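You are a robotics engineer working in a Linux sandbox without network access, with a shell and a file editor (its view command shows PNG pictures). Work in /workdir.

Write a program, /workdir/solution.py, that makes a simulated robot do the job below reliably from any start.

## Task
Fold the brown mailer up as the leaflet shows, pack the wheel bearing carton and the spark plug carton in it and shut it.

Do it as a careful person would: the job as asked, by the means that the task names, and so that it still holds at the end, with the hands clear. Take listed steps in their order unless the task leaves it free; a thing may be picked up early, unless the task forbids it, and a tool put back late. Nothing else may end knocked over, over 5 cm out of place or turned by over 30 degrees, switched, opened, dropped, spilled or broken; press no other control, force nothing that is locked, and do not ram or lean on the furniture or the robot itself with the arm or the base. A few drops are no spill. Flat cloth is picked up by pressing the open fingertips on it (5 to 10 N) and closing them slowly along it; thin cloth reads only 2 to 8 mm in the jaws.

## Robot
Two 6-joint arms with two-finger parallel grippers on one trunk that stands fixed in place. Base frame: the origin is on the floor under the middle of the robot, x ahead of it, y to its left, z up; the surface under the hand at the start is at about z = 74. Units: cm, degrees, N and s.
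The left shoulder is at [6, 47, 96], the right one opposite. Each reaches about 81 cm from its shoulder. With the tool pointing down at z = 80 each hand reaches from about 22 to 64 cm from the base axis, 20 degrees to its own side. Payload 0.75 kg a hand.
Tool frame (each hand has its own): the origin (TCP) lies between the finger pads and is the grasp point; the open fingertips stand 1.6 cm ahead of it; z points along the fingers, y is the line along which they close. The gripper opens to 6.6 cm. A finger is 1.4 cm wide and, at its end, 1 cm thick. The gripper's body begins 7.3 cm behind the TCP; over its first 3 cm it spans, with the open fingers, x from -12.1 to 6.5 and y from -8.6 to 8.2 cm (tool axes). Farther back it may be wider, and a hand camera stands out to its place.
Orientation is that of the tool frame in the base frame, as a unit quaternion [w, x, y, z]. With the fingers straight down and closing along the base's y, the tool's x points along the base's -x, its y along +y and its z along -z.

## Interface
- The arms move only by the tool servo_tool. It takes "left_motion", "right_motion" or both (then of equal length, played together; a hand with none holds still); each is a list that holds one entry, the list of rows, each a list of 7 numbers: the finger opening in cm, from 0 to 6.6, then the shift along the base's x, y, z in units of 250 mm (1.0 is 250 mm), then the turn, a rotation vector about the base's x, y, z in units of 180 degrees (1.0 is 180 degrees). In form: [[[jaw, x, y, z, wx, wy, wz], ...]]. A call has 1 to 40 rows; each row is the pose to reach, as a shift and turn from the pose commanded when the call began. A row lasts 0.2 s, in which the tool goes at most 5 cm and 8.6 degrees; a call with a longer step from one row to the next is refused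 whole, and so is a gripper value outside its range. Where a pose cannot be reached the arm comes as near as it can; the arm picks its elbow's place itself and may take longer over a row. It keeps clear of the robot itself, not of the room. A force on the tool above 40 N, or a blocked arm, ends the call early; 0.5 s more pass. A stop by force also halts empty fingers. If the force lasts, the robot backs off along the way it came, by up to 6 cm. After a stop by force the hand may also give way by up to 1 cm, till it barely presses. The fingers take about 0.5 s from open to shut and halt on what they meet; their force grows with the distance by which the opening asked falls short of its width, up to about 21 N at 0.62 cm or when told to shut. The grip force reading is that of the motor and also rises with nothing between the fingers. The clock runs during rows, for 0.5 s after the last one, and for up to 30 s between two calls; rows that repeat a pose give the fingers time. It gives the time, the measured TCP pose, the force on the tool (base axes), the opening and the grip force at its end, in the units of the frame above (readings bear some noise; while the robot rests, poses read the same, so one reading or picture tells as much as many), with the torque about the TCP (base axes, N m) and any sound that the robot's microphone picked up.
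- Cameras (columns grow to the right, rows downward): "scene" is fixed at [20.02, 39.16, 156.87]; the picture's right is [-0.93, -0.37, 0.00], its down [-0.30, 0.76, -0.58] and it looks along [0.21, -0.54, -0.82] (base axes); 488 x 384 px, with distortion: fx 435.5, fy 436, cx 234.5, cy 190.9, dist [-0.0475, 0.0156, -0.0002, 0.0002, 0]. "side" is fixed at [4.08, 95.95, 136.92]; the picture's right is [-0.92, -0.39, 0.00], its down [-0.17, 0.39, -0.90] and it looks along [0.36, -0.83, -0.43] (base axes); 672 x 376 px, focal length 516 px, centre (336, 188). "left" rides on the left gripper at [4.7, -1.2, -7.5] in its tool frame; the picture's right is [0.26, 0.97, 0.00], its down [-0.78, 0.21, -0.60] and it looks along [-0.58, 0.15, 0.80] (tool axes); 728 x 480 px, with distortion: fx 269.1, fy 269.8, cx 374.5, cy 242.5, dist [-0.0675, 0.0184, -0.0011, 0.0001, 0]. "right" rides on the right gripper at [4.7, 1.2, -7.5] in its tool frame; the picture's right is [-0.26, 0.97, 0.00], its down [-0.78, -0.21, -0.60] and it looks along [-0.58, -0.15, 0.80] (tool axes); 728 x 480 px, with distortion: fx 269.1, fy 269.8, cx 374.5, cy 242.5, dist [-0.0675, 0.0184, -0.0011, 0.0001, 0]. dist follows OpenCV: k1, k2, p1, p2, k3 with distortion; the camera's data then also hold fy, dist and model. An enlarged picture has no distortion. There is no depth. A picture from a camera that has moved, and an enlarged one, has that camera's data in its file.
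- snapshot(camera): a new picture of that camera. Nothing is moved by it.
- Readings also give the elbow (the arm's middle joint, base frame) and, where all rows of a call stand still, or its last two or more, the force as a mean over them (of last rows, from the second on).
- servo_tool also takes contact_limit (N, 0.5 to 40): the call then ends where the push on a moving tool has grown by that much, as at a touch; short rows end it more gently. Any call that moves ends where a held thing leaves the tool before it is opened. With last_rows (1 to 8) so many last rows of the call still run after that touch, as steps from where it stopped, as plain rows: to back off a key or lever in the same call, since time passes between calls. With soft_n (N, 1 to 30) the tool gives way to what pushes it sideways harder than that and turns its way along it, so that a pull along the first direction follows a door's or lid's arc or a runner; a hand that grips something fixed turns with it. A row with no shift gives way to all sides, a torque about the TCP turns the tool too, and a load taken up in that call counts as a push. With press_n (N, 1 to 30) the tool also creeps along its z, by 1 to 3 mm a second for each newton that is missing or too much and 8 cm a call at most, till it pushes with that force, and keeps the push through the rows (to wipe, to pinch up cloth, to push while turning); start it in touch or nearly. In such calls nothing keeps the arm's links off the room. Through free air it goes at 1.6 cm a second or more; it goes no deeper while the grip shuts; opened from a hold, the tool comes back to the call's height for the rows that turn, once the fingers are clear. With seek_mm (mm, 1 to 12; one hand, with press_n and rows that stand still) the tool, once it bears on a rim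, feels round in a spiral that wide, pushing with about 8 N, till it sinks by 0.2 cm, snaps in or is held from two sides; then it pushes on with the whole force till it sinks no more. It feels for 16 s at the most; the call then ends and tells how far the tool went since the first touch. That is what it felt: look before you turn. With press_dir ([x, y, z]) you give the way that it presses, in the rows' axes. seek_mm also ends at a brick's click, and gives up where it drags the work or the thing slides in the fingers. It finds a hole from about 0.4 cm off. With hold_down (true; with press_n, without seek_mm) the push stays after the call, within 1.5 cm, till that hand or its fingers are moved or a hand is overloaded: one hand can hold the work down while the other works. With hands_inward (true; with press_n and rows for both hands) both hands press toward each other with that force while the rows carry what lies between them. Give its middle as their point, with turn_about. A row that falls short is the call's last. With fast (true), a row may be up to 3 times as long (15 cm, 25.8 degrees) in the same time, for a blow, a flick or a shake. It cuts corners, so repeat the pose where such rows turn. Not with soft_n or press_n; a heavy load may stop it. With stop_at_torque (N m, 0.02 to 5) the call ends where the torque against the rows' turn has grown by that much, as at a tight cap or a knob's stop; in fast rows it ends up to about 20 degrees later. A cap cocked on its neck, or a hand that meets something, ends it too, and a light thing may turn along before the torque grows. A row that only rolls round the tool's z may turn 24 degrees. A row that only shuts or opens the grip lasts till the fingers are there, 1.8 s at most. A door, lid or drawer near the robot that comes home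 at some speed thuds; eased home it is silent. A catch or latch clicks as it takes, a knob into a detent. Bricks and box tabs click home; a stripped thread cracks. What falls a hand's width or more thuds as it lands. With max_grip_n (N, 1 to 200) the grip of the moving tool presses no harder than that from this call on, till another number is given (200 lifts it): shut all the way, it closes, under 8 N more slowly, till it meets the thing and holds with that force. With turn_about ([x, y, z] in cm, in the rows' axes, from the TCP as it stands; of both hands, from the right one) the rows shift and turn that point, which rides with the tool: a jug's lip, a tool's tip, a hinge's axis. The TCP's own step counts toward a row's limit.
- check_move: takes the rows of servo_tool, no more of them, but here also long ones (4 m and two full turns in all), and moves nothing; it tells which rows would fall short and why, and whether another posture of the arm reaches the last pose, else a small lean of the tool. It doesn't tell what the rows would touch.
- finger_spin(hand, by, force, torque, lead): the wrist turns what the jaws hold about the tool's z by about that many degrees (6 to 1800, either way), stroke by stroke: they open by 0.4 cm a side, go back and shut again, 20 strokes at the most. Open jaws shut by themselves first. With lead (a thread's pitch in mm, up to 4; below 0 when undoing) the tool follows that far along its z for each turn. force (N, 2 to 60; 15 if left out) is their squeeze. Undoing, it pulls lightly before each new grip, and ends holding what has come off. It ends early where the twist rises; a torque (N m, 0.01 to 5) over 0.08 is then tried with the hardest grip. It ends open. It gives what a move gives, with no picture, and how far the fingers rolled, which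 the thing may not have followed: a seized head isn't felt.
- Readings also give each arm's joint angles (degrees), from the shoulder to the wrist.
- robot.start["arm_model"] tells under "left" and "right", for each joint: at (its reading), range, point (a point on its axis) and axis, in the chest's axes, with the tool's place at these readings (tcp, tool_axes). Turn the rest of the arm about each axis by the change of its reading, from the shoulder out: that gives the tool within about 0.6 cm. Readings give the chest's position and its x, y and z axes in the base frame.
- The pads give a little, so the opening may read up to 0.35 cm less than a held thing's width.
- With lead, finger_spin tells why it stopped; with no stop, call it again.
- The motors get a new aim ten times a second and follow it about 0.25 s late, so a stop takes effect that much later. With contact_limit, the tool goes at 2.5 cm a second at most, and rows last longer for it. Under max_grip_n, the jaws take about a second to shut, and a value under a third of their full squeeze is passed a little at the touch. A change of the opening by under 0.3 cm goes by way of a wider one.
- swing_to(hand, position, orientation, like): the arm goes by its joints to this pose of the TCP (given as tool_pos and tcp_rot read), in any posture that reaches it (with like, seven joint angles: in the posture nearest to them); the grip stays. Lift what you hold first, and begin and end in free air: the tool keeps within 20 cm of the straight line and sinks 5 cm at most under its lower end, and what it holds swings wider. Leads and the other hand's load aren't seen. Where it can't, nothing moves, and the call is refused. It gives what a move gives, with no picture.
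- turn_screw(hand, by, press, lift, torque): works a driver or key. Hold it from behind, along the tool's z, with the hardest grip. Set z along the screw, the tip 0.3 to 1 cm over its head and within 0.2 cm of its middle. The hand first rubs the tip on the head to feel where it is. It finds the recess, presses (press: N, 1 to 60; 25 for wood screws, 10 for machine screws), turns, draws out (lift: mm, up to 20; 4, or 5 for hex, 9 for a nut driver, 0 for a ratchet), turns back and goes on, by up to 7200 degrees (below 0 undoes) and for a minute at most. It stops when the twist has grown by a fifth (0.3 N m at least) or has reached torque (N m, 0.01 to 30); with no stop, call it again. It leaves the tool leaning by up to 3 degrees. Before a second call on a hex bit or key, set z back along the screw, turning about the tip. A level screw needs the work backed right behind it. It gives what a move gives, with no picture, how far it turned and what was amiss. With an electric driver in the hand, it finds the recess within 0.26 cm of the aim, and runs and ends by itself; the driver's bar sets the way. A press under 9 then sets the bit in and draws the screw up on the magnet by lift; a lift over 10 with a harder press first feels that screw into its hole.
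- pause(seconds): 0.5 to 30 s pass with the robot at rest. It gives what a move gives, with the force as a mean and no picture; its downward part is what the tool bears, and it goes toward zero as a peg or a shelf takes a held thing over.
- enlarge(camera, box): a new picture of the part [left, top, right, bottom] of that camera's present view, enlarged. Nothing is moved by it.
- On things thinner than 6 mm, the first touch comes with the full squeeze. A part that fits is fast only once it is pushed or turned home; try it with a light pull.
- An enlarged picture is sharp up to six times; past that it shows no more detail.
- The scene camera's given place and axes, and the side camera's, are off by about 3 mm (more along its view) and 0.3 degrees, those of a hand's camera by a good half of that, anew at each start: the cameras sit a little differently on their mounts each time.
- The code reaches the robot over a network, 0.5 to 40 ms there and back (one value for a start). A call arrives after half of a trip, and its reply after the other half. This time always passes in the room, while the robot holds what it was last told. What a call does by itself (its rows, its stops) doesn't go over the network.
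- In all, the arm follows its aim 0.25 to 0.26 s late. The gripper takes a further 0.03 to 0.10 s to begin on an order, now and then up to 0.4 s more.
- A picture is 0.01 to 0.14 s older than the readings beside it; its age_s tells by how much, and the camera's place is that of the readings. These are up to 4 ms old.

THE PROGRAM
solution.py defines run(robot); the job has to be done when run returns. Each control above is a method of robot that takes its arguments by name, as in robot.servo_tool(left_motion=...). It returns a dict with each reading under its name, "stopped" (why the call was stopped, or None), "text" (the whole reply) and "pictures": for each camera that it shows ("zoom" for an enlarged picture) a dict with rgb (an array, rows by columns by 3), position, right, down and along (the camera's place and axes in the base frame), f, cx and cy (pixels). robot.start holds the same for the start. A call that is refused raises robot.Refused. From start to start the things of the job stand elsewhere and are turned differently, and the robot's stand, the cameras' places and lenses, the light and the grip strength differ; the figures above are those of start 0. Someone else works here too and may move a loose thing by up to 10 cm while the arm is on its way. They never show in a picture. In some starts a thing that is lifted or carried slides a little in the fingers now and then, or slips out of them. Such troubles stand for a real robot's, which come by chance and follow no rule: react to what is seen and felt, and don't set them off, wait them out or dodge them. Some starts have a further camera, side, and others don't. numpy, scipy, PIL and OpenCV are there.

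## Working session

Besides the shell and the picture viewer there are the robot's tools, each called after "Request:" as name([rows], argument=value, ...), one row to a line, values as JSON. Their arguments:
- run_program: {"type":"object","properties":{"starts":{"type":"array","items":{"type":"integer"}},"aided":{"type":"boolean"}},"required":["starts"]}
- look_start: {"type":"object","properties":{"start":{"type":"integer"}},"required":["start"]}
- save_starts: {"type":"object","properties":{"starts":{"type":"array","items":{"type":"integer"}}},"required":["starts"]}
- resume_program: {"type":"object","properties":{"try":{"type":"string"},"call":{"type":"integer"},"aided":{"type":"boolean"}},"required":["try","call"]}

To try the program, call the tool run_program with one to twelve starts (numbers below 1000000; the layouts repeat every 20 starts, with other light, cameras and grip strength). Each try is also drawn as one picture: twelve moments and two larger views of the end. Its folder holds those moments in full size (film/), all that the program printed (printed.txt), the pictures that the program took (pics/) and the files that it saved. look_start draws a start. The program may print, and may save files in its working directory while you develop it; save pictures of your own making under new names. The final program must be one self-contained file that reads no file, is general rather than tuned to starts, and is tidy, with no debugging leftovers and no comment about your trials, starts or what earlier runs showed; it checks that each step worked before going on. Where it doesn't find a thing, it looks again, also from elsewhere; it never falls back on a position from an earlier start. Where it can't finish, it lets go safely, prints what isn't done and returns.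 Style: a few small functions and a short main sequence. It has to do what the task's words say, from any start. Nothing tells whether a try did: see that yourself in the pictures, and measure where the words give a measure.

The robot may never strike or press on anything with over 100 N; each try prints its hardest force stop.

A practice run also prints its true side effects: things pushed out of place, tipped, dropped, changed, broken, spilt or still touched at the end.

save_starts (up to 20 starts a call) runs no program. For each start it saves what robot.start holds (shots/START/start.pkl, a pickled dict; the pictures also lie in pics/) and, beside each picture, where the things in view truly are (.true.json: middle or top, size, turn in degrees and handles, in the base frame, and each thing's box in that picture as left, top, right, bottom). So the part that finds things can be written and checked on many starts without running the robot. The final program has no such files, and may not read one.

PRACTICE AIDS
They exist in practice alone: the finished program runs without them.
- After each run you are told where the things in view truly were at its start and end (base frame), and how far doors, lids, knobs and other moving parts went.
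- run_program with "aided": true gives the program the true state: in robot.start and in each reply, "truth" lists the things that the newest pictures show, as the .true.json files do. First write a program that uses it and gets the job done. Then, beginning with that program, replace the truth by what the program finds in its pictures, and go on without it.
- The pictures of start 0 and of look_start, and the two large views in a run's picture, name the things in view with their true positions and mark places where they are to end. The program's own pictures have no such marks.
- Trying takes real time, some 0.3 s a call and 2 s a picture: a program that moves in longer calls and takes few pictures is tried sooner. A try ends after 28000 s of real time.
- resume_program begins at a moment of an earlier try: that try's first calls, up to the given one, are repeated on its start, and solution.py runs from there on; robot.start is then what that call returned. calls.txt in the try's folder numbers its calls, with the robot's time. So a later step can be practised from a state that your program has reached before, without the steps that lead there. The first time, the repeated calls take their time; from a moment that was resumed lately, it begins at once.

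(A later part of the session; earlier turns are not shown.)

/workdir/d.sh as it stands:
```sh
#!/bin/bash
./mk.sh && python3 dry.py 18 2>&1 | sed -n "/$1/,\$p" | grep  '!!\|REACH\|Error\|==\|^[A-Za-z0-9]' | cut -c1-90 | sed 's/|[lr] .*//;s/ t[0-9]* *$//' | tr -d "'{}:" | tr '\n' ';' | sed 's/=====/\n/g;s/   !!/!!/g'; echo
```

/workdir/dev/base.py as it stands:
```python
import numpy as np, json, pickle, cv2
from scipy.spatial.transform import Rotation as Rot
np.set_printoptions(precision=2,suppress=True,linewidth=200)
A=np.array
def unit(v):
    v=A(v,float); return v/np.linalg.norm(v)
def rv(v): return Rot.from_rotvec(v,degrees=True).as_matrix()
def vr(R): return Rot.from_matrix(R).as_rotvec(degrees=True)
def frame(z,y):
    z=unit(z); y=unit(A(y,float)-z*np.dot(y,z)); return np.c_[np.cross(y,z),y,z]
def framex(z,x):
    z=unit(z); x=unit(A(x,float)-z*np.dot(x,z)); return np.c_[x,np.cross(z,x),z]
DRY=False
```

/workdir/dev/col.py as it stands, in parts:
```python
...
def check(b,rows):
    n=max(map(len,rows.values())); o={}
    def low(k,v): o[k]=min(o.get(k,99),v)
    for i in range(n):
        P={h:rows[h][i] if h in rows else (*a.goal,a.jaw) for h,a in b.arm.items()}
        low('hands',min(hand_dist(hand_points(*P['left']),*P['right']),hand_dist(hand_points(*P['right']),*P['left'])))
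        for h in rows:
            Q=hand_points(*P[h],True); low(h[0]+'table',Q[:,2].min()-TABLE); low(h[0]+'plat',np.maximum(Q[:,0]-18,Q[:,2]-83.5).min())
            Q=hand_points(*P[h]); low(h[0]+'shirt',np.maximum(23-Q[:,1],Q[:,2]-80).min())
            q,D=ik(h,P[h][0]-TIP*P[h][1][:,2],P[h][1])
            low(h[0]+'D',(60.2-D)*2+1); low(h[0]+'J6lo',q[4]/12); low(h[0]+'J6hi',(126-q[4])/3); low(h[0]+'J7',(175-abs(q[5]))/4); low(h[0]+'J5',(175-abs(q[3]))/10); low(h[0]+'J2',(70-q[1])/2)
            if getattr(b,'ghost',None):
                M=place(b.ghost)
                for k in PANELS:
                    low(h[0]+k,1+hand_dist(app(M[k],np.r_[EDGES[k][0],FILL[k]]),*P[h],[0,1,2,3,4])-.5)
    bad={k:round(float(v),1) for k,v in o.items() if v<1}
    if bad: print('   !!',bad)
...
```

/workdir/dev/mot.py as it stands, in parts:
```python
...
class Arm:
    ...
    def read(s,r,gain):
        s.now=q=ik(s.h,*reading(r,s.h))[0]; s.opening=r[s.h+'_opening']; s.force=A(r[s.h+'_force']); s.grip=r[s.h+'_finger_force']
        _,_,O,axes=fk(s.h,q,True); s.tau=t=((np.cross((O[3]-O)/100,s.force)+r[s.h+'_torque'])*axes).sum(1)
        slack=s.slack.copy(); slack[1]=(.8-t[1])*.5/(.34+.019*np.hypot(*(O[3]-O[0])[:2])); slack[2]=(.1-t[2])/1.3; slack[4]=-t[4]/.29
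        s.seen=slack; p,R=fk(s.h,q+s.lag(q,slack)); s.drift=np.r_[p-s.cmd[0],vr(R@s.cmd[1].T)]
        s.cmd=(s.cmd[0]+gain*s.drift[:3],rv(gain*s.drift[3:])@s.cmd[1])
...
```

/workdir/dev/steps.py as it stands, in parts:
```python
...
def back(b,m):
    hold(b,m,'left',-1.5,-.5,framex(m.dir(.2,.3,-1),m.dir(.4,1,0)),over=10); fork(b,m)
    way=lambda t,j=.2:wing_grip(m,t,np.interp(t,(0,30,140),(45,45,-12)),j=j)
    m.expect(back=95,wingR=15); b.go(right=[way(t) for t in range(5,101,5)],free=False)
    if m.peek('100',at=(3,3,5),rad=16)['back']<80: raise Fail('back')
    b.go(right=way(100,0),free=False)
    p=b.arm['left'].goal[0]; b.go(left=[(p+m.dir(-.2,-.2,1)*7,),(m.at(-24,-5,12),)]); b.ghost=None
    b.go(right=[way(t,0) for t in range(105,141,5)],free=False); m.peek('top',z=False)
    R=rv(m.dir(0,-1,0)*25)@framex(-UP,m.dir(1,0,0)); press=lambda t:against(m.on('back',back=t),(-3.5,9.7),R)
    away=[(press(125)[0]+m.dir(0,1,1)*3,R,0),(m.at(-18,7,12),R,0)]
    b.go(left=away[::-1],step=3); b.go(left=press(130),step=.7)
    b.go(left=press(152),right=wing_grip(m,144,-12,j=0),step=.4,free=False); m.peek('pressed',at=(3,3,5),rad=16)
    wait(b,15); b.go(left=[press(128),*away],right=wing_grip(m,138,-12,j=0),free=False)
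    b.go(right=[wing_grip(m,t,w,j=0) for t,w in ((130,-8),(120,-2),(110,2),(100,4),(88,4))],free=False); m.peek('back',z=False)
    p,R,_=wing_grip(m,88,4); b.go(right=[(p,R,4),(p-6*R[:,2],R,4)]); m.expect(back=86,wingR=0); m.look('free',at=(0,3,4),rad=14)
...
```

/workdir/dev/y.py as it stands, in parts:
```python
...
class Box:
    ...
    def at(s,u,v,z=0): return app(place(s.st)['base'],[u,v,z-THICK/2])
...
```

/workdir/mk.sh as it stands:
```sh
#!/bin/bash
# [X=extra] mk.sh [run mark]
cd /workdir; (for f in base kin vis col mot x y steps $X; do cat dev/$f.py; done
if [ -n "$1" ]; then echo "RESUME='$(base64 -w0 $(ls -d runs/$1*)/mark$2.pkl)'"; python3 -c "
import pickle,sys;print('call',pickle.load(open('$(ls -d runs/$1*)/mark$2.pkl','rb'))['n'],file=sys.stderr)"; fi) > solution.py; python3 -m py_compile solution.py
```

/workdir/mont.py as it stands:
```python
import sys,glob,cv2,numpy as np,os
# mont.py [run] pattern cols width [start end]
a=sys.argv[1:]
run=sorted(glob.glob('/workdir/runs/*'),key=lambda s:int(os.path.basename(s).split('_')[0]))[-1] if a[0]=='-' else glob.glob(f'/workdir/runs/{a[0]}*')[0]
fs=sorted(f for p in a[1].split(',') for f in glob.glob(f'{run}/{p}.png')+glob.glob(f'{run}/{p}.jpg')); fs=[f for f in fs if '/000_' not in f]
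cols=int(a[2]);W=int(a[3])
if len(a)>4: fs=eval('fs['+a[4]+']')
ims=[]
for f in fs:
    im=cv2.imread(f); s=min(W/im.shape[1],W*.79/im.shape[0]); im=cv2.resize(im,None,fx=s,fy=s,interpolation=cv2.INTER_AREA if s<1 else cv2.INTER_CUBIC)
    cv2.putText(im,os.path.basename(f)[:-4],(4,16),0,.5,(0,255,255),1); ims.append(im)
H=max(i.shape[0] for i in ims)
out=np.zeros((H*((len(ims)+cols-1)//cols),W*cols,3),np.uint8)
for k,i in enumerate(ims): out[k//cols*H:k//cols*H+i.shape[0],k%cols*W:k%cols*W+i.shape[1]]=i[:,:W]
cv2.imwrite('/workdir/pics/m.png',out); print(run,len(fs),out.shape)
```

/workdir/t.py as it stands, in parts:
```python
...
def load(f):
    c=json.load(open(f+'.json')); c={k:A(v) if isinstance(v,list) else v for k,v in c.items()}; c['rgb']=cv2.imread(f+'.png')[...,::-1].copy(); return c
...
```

```bash
cd /workdir && sed -i 's/R=rv(m.dir(0,-1,0)\*25)@framex(-UP,m.dir(1,0,0)); press/R=rv(m.dir(0,-1,0)*25)@framex(-UP,m.dir(0,-1,0)); press/' dev/steps.py && python3 - <<'E'
s=open('/workdir/dev/col.py').read()
s=s.replace("    def low(k,v): o[k]=min(o.get(k,99),v)","    at={}\n    def low(k,v):\n        if v<o.get(k,99): o[k]=v; at[k]=i")
s=s.replace("bad={k:round(float(v),1) for","bad={k:'%.1f@%d/%d'%(v,at[k]+1,n) for")
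open('/workdir/dev/col.py','w').write(s)
E
./d.sh '= back' | grep 'back\|pack'; cat dry.py
```

```text
 back [];100;!! llid 0.8@1/16;top;!! lJ7 -0.4@3/30;pressed;back;free;
 pack [];free;!! rtuck 1.0@15/22;gripped g0.1;!! rlid 0.1@5/19, rtuck -0.3@5/19, rwingR 0.1@5/19;placed;packed;wheel bearing carton [23.3  9.7  0.8] 234.0 0;gripped g0.1;!! rlid -0.6@11/11, rtuck 0.2@7/11;placed;!! rlid -0.6@1/10, rtuck -0.2@6/10;packed;spark plug carton [28.  -0.3  1. ] 150.0 0;
import sys,pickle,json,glob
exec(open('solution.py').read())
class Fake:
    dry=True
    class Refused(Exception): pass
    def __init__(s,n):
        s.start=pickle.load(open(f'shots/{n}/start.pkl','rb')); tr={}
        for f in glob.glob(f'shots/{n}/pics/*.true.json'):
            t=json.load(open(f)); tr.update({k['name']:k for k in (t if isinstance(t,list) else t['things'])})
        s.start['truth']=list(tr.values())
    def snapshot(s,camera): return s.start
    def enlarge(s,camera,box): return {'pictures':{'zoom':s.start['pictures']['scene']}}
    def pause(s,seconds): s.start['t']+=seconds; return s.start
def pad(): pass
DRY=True
run(Fake(int(sys.argv[1])))
```

```bash
cd /workdir && sed -i "s/b.go(left=away\[::-1\],step=3); b.go(left=press(130),step=.7)/move(b,'left',*away[1]); b.go(left=away[0],step=3); b.go(left=press(130),step=.7)/" dev/steps.py && ./d.sh '= back' | head -2; ./mk.sh 038 4
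```

```text
 back [];100;!! llid 0.8@1/16;top;pressed;back;free;call 84
```

Request:
resume_program(try="038_start18", call=84, aided=true)

```text
start 18: the program ran to its end; ended at 434 s after 111 calls; force stops 0; side effects: mailer front is still touched; mailer left side is still touched; picture: runs/043_start18/film.png
truly, at the start (base frame, cm): brown mailer middle [33.3, -0.6, 74.1], turned -94.0 degrees; wheel bearing carton middle [47.2, -22.3, 74.8], turned 144.0 degrees; brown mailer inside top [33.7, -0.6, 74.2], turned -94.0 degrees; spark plug carton middle [37.2, -27.0, 75.0], turned 60.0 degrees; brown mailer back wall middle [40.8, -1.1, 74.1], turned to -0.0 degrees (shut 90.0, open 0.0); brown mailer left outer wall middle [34.0, 10.9, 74.1], turned to -0.0 degrees (shut 90.0, open 0.0); brown mailer left back ear middle [41.3, 9.2, 74.1], turned to 0.0 degrees (shut 90.0, open 0.0); brown mailer right inner wall middle [32.1, -18.4, 74.1], turned to -0.0 degrees (shut 90.0, open 0.0); brown mailer front wall middle [25.8, -0.1, 74.1], turned to 0.0 degrees (shut 90.0, open 0.0); brown mailer left wall top middle [34.2, 14.1, 74.1], turned to -0.0 degrees (shut 90.0, open 0.0); brown mailer left front ear middle [26.6, 10.2, 74.1], turned to -0.0 degrees (shut 90.0, open 0.0); brown mailer right wall top middle [32.3, -15.3, 74.1], turned to -0.0 degrees (shut 90.0, open 0.0); brown mailer right lid wing middle [47.6, -11.5, 74.1], turned to 0.0 degrees (shut 90.0, open 0.0); brown mailer left inner wall middle [34.4, 17.2, 74.1], turned to -0.0 degrees (shut 90.0, open 0.0); brown mailer lid middle [48.2, -1.6, 74.1], turned to -0.0 degrees (shut 90.0, open 0.0); brown mailer right back ear middle [39.9, -11.4, 74.1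], turned to 0.0 degrees (shut 90.0, open 0.0)
truly, at the end (base frame, cm): brown mailer middle [38.2, -3.8, 74.1], turned -91.0 degrees; wheel bearing carton middle [28.1, -25.8, 74.8], turned 90.0 degrees; brown mailer inside top [38.6, -3.8, 74.2], turned -91.0 degrees; spark plug carton middle [46.0, -27.2, 75.0], turned 0.0 degrees; brown mailer left front ear middle [35.5, 4.6, 77.0], turned to 89.3 degrees (shut 90.0, open 0.0); brown mailer left inner wall middle [38.4, 4.3, 77.2], turned to 98.3 degrees (shut 90.0, open 0.0); brown mailer left outer wall middle [38.4, 4.8, 77.1], turned to 89.5 degrees (shut 90.0, open 0.0); brown mailer left wall top middle [38.4, 4.6, 80.0], turned to 80.9 degrees (shut 90.0, open 0.0); brown mailer right front ear middle [33.2, -14.0, 76.9], turned to 0.8 degrees (shut 90.0, open 0.0); brown mailer left back ear middle [41.4, 4.5, 77.2], turned to 89.4 degrees (shut 90.0, open 0.0); brown mailer front wall middle [33.4, -3.7, 77.0], turned to 85.6 degrees (shut 90.0, open 0.0); brown mailer right outer wall middle [38.0, -15.3, 74.1], turned to 0.3 degrees (shut 90.0, open 0.0); brown mailer left lid wing middle [44.1, 6.0, 84.5], turned to 1.6 degrees (shut 90.0, open 0.0); brown mailer back wall middle [43.3, -3.9, 77.0], turned to 80.7 degrees (shut 90.0, open 0.0); brown mailer right back ear middle [43.1, -14.2, 76.8], turned to -1.0 degrees (shut 90.0, open 0.0); brown mailer right wall top middle [37.9, -18.5, 74.1], turned to 0.5 degrees (shut 90.0, open 0.0)
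truly, parts that move: brown mailer back wall turns from 90 (shut) to 0 (open) degrees: -0 at the start, -0.5 to 144 on the way, 80.7 at the end; brown mailer left outer wall turns from 90 (shut) to 0 (open) degrees: -0 at the start, -1.1 to 90.6 on the way, 89.5 at the end; brown mailer left back ear turns from 90 (shut) to 0 (open) degrees: 0 at the start, -6.8 to 147.3 on the way, 89.4 at the end; brown mailer right inner wall turns from 90 (shut) to 0 (open) degrees: -0 at the start, -0.1 to 0.5 on the way, 0.4 at the end; brown mailer front wall turns from 90 (shut) to 0 (open) degrees: 0 at the start, 0 to 141.5 on the way, 85.6 at the end; brown mailer left wall top turns from 90 (shut) to 0 (open) degrees: -0 at the start, -0 to 84.3 on the way, 80.9 at the end; brown mailer left front ear turns from 90 (shut) to 0 (open) degrees: -0 at the start, -4 to 155.5 on the way, 89.3 at the end; brown mailer right wall top turns from 90 (shut) to 0 (open) degrees: -0 at the start, -0 to 0.8 on the way, 0.5 at the end
96.1, 'fearL': 89.4, 'bearL': 89.9, 'wingL': 1.6, 'x': 38.2, 'y': -3.8, 'yaw': -91.3}
FAILED latch
```

```bash
cd /workdir && cat > r.sh <<'E'
#!/bin/bash
# terse: state changes only
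python3 - "$@" <<'P'
import sys,glob,ast,re,os
a=sys.argv[1:]; d=sorted(glob.glob('/workdir/runs/'+(a[0] if a else '')+'*'))[-1]; print(d); last={}; tag=''
for l in open(d+'/printed.txt'):
    l=l.rstrip()
    if not l.strip() or '!!' in l or l.startswith('REACH'): continue
    if l.startswith('MARK'): print('  ',l); continue
    if '|l' in l or '|r' in l:
        es=re.findall(r'\|([lr]) \[.*?\] e\[(.*?)\] d\[.*?\] F\[(.*?)\]',l); tag=l.split('|')[0]+' '.join(f"{h}{max(abs(float(x)) for x in e.split()):.1f}/{max(abs(float(x)) for x in F.split()):.0f}N" for h,e,F in es)
        continue
    if re.search(r"\{'.*'yaw'.*\}$",l) and 'name' not in l:
        st=ast.literal_eval(l[l.index('{'):]); ch={k:st.get(k,0) for k in {**last,**st} if abs(st.get(k,0)-last.get(k,0))>(.3 if k in 'xy' else 1.4)}; last.update(ch)
        print((tag or l[:l.index('{')].strip()),' '.join(f'{k}={v:.0f}' if k not in 'xy' else f'{k}={v}' for k,v in ch.items())); tag=''
    else:
        if tag: print(tag); tag=''
        print(l[:200])
P
E
chmod +x r.sh; ./r.sh
```

```text
/workdir/runs/043_start18
===== back []
t160 front=88 wingR=35 x=37.4 y=-1.9 yaw=-90
100 t172 l1.1/9N r0.6/11N wingR=15 x=37.8 yaw=-86 back=93
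top t180 l0.2/6N r0.1/5N front=84 wingR=-11 x=36.5 y=-0.8 yaw=-89 back=134 lid=7
pressed t192 l0.3/6N r0.2/5N back=142 lid=3 bearR=-2 bearL=-2
back t214 l0.2/11N r0.1/11N wingR=7 x=37.2 yaw=-87 back=133 lid=1 outerR=2
free t216 outerR=0
   MARK 5 call 108
===== ears [1]
clamp g25.4 t224 front=78 x=43.9 y=-3.7 yaw=-61 back=85 fearL=-2 wingL=2
recentred t227 
pressed t229 l0.2/5N 
fearR t242 l0.2/4N r0.2/16N x=45.9 y=-0.9 yaw=-49
fearR t260 
STOP None ['right hand out of reach, approached as far as the arm can: row 4 (row 4: joint 2 at its end (1 is at the shoulder); short by 0.7 cm and 3.0 degrees)']
STOP None ['right hand out of reach, approached as far as the arm can: row 1 (row 1: joint 2 at its end (1 is at the shoulder); short by 0.8 cm and 0.0 degrees)']
STOP None ['right hand out of reach, approached as far as the arm can: row 2 (row 2: joint 2 at its end (1 is at the shoulder); short by 0.4 cm and 1.0 degrees)']
bearR t264 l0.2/3N r0.0/17N 
bearR t283 
   MARK 6 call 131
===== unclamp [-1]
   MARK 7 call 133
===== ears [-1]
clamp g33.1 t298 front=86 back=80 lid=8
recentred t303 x=37.9 y=-3.8 yaw=-90
pressed t304 r0.8/14N 
fearL t317 l0.7/13N r0.7/12N fearL=156
fearL t335 fearL=93
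bearL t344 l0.1/11N r0.7/11N back=83 bearL=146 fearL=111
bearL t362 back=79 bearL=88 fearL=93
   MARK 8 call 157
===== raise_side [-1]
lifted t368 l0.2/8N r0.2/8N front=73 wingR=1
under t370 l0.2/10N r0.3/6N outerL=2 topL=2
35 t375 l0.1/9N r0.7/13N front=87 outerL=23 topL=21 innerL=14
85 t379 l0.1/12N r0.7/12N outerL=82 topL=11 innerL=4
raised t392 outerL=84 topL=8 innerL=1
   MARK 9 call 171
===== roll_side [-1]
up t405 l0.3/12N r0.7/12N bearL=90 outerL=90 topL=15 innerL=4
over t408 l0.0/11N r0.7/12N topL=69 innerL=13
down t410 l0.1/14N r0.7/12N topL=77 innerL=44
pinched g6.2 t418 l0.2/16N r0.7/11N fearL=89 topL=70 innerL=110
down 9 g7.6 t420 l0.6/12N r0.7/11N topL=79 innerL=102
pinched g32.5 t424 l0.1/17N r0.7/12N topL=75 innerL=105
down 6 g7.0 t426 l0.5/11N r0.7/11N topL=80 innerL=101
pinched g32.9 t429 l0.1/16N r0.7/11N x=38.2 topL=77 innerL=103
down 12 g12.5 t432 l1.1/17N r0.7/12N back=81 topL=84 innerL=96
FAILED latch
```

```bash
cd /workdir/runs && ls | cut -d_ -f1 | uniq -c | awk '$1>1'; for d in $(ls | cut -d_ -f1 | uniq -d); do for r in ${d}_*; do echo $r $(stat -c '%y' $r/solution.py $r/film.png $(ls $r/pics/* | sed -n '1p;$p') | cut -c12-19) $(tail -1 $r/calls.txt); done; done; nproc; free -g | head -2
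```

```text
      2 005
      2 012
      3 013
      2 020
      2 021
      2 022
      2 023
      2 024
      2 025
005_start18 08:23:23 00:00:00 00:00:00 00:00:00 66 86.7 s snapshot
005_start4 08:23:23 00:00:00 00:00:00 00:00:00 66 85.1 s snapshot
012_start18 09:00:41 00:00:00 00:00:00 00:00:00 246 192.2 s servo_tool
012_start4 09:00:40 00:00:00 00:00:00 00:00:00 33 36.2 s enlarge
013_start18 09:08:01 00:00:00 00:00:00 00:00:00 88 151.2 s servo_tool
013_start29 09:08:02 00:00:00 00:00:00 00:00:00 88 153.8 s servo_tool
013_start4 09:08:02 00:00:00 00:00:00 00:00:00 88 150.7 s servo_tool
020_start18 10:02:13 00:00:00 00:00:00 00:00:00 7 26.7 s enlarge
020_start4 10:02:12 00:00:00 00:00:00 00:00:00 2 1.2 s enlarge
021_start18 10:03:25 00:00:00 00:00:00 00:00:00 46 101.5 s enlarge
021_start4 10:03:24 00:00:00 00:00:00 00:00:00 39 56.9 s enlarge
022_start18 10:08:25 00:00:00 00:00:00 00:00:00 210 302.2 s servo_tool
022_start4 10:08:24 00:00:00 00:00:00 00:00:00 105 147.4 s servo_tool
023_start18 10:19:22 00:00:00 00:00:00 00:00:00 38 51.1 s servo_tool
023_start4 10:19:22 00:00:00 00:00:00 00:00:00 38 49.1 s servo_tool
024_start18 10:21:42 00:00:00 00:00:00 00:00:00 109 150.4 s servo_tool
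024_start4 10:21:41 00:00:00 00:00:00 00:00:00 36 52.1 s servo_tool
025_start18 10:26:52 00:00:00 00:00:00 00:00:00 69 71.7 s servo_tool
025_start4 10:26:51 00:00:00 00:00:00 00:00:00 46 50.1 s servo_tool
2
               total        used        free      shared  buff/cache   available
Mem:               3           0           3           0           0           3
```

```bash
cd /workdir && python3 mont.py 043 'pics/*zoom' 4 330 '1:9'
```

```text
/workdir/runs/043_start18 8 (520, 1320, 3)
```

View /workdir/pics/m.png

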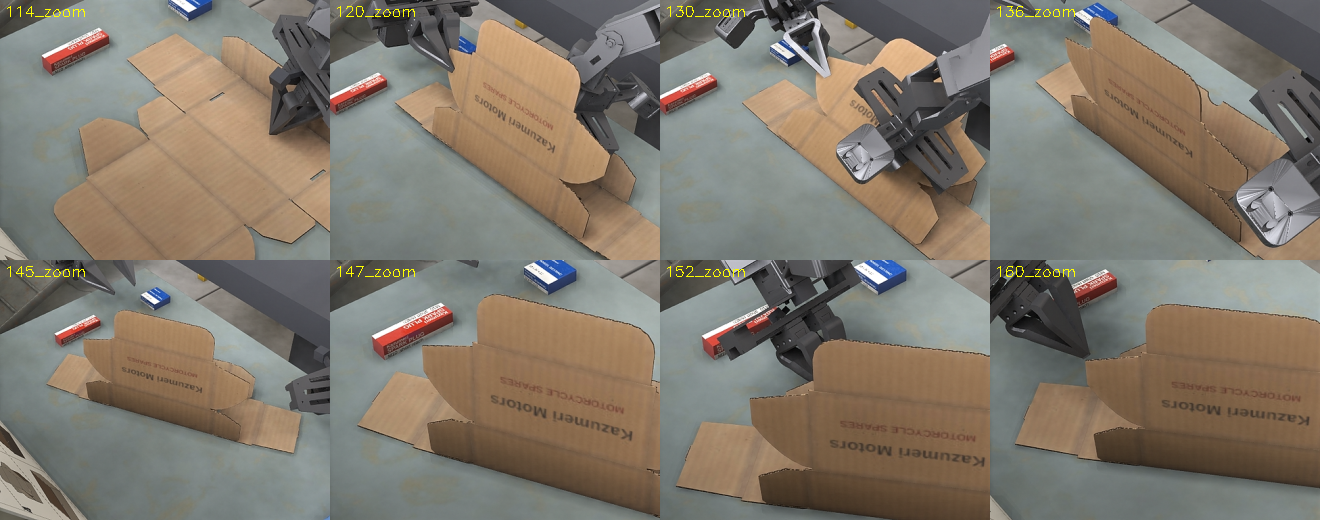

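```bash
cd /workdir && grep -l 'cal.pkl\|calfit' dev/*.py *.py; tail -25 runs/005_start18/solution.py; for f in $(grep -l 'calfit' dev/*.py *.py); do echo "--- $f"; cat $f; done; cat top2.py
```

```text
dev/e2.py
    M=(rz(az)@ry(q1+q2-90)).T@R@FLANGE.T
    return A([-s*az,q1,q2,-s*np.degrees(np.arctan2(M[1,0],-M[2,0])),np.degrees(np.arccos(np.clip(M[0,0],-1,1))),-s*np.degrees(np.arctan2(M[0,1],M[0,2]))]),D
def joints(r,h): return np.delete(A(r[h+'_joint angles']),2)
def aim(h,p,lean,roll=0):
    """tool frame at p: lean=(x,y) degrees the fingers point toward; roll from natural"""
    z=rv([lean[1],-lean[0],0])@-UP
    out=A(p,float)-[6,47.*SIDE[h],0]; out[2]=0
    return rv([lean[1],-lean[0],0])@framex(-UP,-out)@rz(roll)
def park(b,h): 
    p=A([28,36.*SIDE[h],104]); b.go(**{h:(p,aim(h,p,(0,0)))},step=4.5)
def run(robot):
    b=Bot(robot); rng=np.random.default_rng(1); data=[]
    tr={t['name']:t for t in robot.start['truth']}; m=tr['brown mailer']; c=A(m['centre'])
    for h in SIDE:
        park(b,'right' if h=='left' else 'left')
        n=0
        while n<16:
            p=c+[rng.uniform(-8,10),rng.uniform(-10,10),rng.uniform(6,18)]
            lean=A([rng.uniform(-15,35),-SIDE[h]*rng.uniform(-20,45)])
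            R=aim(h,p,lean,rng.uniform(-100,100)); q,D=ik(h,p,R)
            if D>59 or q[4]>115 or q[4]<20 or abs(q[5])>130 or (p+R@[-12,0,-8])[2]<80 or (p+R@[-12,0,-8])[0]>58: continue
            b.go(**{h:(p,R,6.6)},step=4.5); n+=1
            pic=robot.snapshot(camera=h)['pictures'][h]
            data.append(dict(h=h,pic=pic,r={k:v for k,v in b.r.items() if k not in('text','pictures')},cmd=b.cmd[h]))
    pickle.dump((tr,data),open('cal.pkl','wb'))
import sys,pickle
exec(open('dev/base.py').read()); exec(open('dev/kin.py').read()); exec(open('dev/vis.py').read())
S=3.6; xs=np.arange(80,8,-1/S); ys=np.arange(42,-46,-1/S); P=np.stack([*np.meshgrid(xs,ys,indexing='ij'),np.full((len(xs),len(ys)),74.)],-1)
px=lambda x,y:(int((42-y)*S),int((80-x)*S)); ims=[]
for n in range(20):
    st=pickle.load(open(f'shots/{n}/start.pkl','rb')); c=st['pictures']['scene']; m=project(c,P).astype('f')
    im=cv2.remap(c['rgb'][...,::-1],m[...,0],m[...,1],1)
    if 'side' in st['pictures']:
        c2=st['pictures']['side']; m=project(c2,P).astype('f'); im2=cv2.remap(c2['rgb'][...,::-1],m[...,0],m[...,1],1); im=np.where(im.sum(-1,keepdims=True)==0,im2,im)
    im=np.ascontiguousarray(im)
    for k,M in place(dict(x=36.5,y=0,yaw=-90)).items():
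        Q=app(M,np.c_[A(PANELS[k][3]),np.zeros(len(PANELS[k][3]))]); cv2.polylines(im,[A([px(*q[:2]) for q in Q])],True,(255,255,0),1)
    for x,y in((44,-27),(26,-24)): cv2.circle(im,px(x,y),8,(0,255,255),1)
    cv2.putText(im,f'{n} {c["position"].round().astype(int)}',(2,14),0,.45,(0,255,255),1); ims.append(im)
cv2.imwrite('pics/m.png',np.vstack([np.hstack(ims[i:i+5]) for i in range(0,20,5)]))
```

```bash
cd /workdir && ls -la *.py *.pkl pics | head -60; cat t.py | head -60
```

```text
-rw-r--r-- 1 agent agent 67420725 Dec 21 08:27 calfit.pkl
-rw-r--r-- 1 agent agent      676 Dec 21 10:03 dry.py
-rw-r--r-- 1 agent agent      895 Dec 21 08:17 geo.py
-rw-r--r-- 1 agent agent      979 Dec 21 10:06 mont.py
-rw-r--r-- 1 agent agent      968 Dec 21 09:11 plot.py
-rw-r--r-- 1 agent agent      954 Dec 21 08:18 rect.py
-rw-r--r-- 1 agent agent    51413 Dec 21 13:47 solution.py
-rw-r--r-- 1 agent agent      925 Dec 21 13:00 t.py
-rw-r--r-- 1 agent agent     1029 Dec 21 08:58 top.py
-rw-r--r-- 1 agent agent     1184 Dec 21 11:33 top2.py

pics:
total 11708
drwxr-xr-x 2 agent agent    4096 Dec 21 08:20 .
drwxr-xr-x 8 agent agent    4096 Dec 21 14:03 ..
-rw-r--r-- 1 agent agent  903020 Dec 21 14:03 m.png
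-rw-r--r-- 1 agent agent 1415973 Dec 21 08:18 rect.png
-rw-r--r-- 1 agent agent 1393549 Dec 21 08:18 rect0.png
-rw-r--r-- 1 agent agent 3236642 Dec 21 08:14 scenes_a.png
-rw-r--r-- 1 agent agent 2174690 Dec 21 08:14 scenes_b.png
-rw-r--r-- 1 agent agent 2842986 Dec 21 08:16 z.png
exec(open('solution.py').read())
def load(f):
    c=json.load(open(f+'.json')); c={k:A(v) if isinstance(v,list) else v for k,v in c.items()}; c['rgb']=cv2.imread(f+'.png')[...,::-1].copy(); return c
ims=[]
for f in ('207','219'):
    c=load('runs/037_start18/pics/%s_zoom'%f)
    st0=dict(x=36.9,y=.2,yaw=-91.8)
    x,info=fit([view(c)],lambda x:(dict(x=x[0],y=x[1],yaw=x[2]),[cam_pose(c)]),[36.9,.2,-91.8],A([1,1,2.]),(12,6,3)); print(x,info,c['rgb'].shape)
    T=place(dict(x=x[0],y=x[1],yaw=x[2]))['base']; S=110
    U,V=np.meshgrid(np.arange(6,22,1/S),np.arange(-2.5,2.5,1/S)); px=project(c,app(T,np.stack([U,V,U*0+.08],-1))).astype('f')
    im=cv2.remap(c['rgb'][...,::-1],px[...,0],px[...,1],cv2.INTER_CUBIC)
    for u in np.arange(6,22,.5): cv2.line(im,(int((u-6)*S),0),(int((u-6)*S),60),(0,0,255)); cv2.putText(im,'%.1f'%u,(int((u-6)*S),80),0,.4,(0,0,255))
    ims.append(im)
cv2.imwrite('pics/m.png',np.vstack(ims))
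```

```bash
cd /workdir && python3 - <<'E'
import pickle,cv2,numpy as np
ims=[]
for n in range(20):
    st=pickle.load(open(f'shots/{n}/start.pkl','rb')); im=cv2.resize(st['pictures']['scene']['rgb'][...,::-1],(366,288),interpolation=cv2.INTER_AREA).copy()
    cv2.putText(im,str(n),(4,16),0,.6,(0,255,255),2); ims.append(im)
cv2.imwrite('pics/m.png',np.vstack([np.hstack(ims[i:i+5]) for i in range(0,20,5)]))
print({k:(v.shape if hasattr(v,'shape') and v.size>9 else v) for k,v in st['pictures']['scene'].items()}); print(list(st))
E
```

```text
{'position': array([ 18.62, -72.74, 135.43]), 'right': array([ 0.9874, -0.1582,  0.    ]), 'down': array([-0.0921, -0.575 , -0.813 ]), 'along': array([ 0.1286,  0.8027, -0.5823]), 'f': 459.9, 'cx': 234.5, 'cy': 190.9, 'fy': 460.5, 'dist': array([-0.0475,  0.0156, -0.0002,  0.0002,  0.    ]), 'model': 'radial', 'age_s': 0.112, 'rgb': (384, 488, 3)}
['stopped', 'text', 't', 'left_tool_pos', 'left_tcp_rot', 'left_force', 'left_torque', 'left_opening', 'left_finger_force', 'left_joint angles', 'left_elbow', 'right_tool_pos', 'right_tcp_rot', 'right_force', 'right_torque', 'right_opening', 'right_finger_force', 'right_joint angles', 'right_elbow', 'chest position', 'chest axes', 'pictures', 'arm_model']
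```

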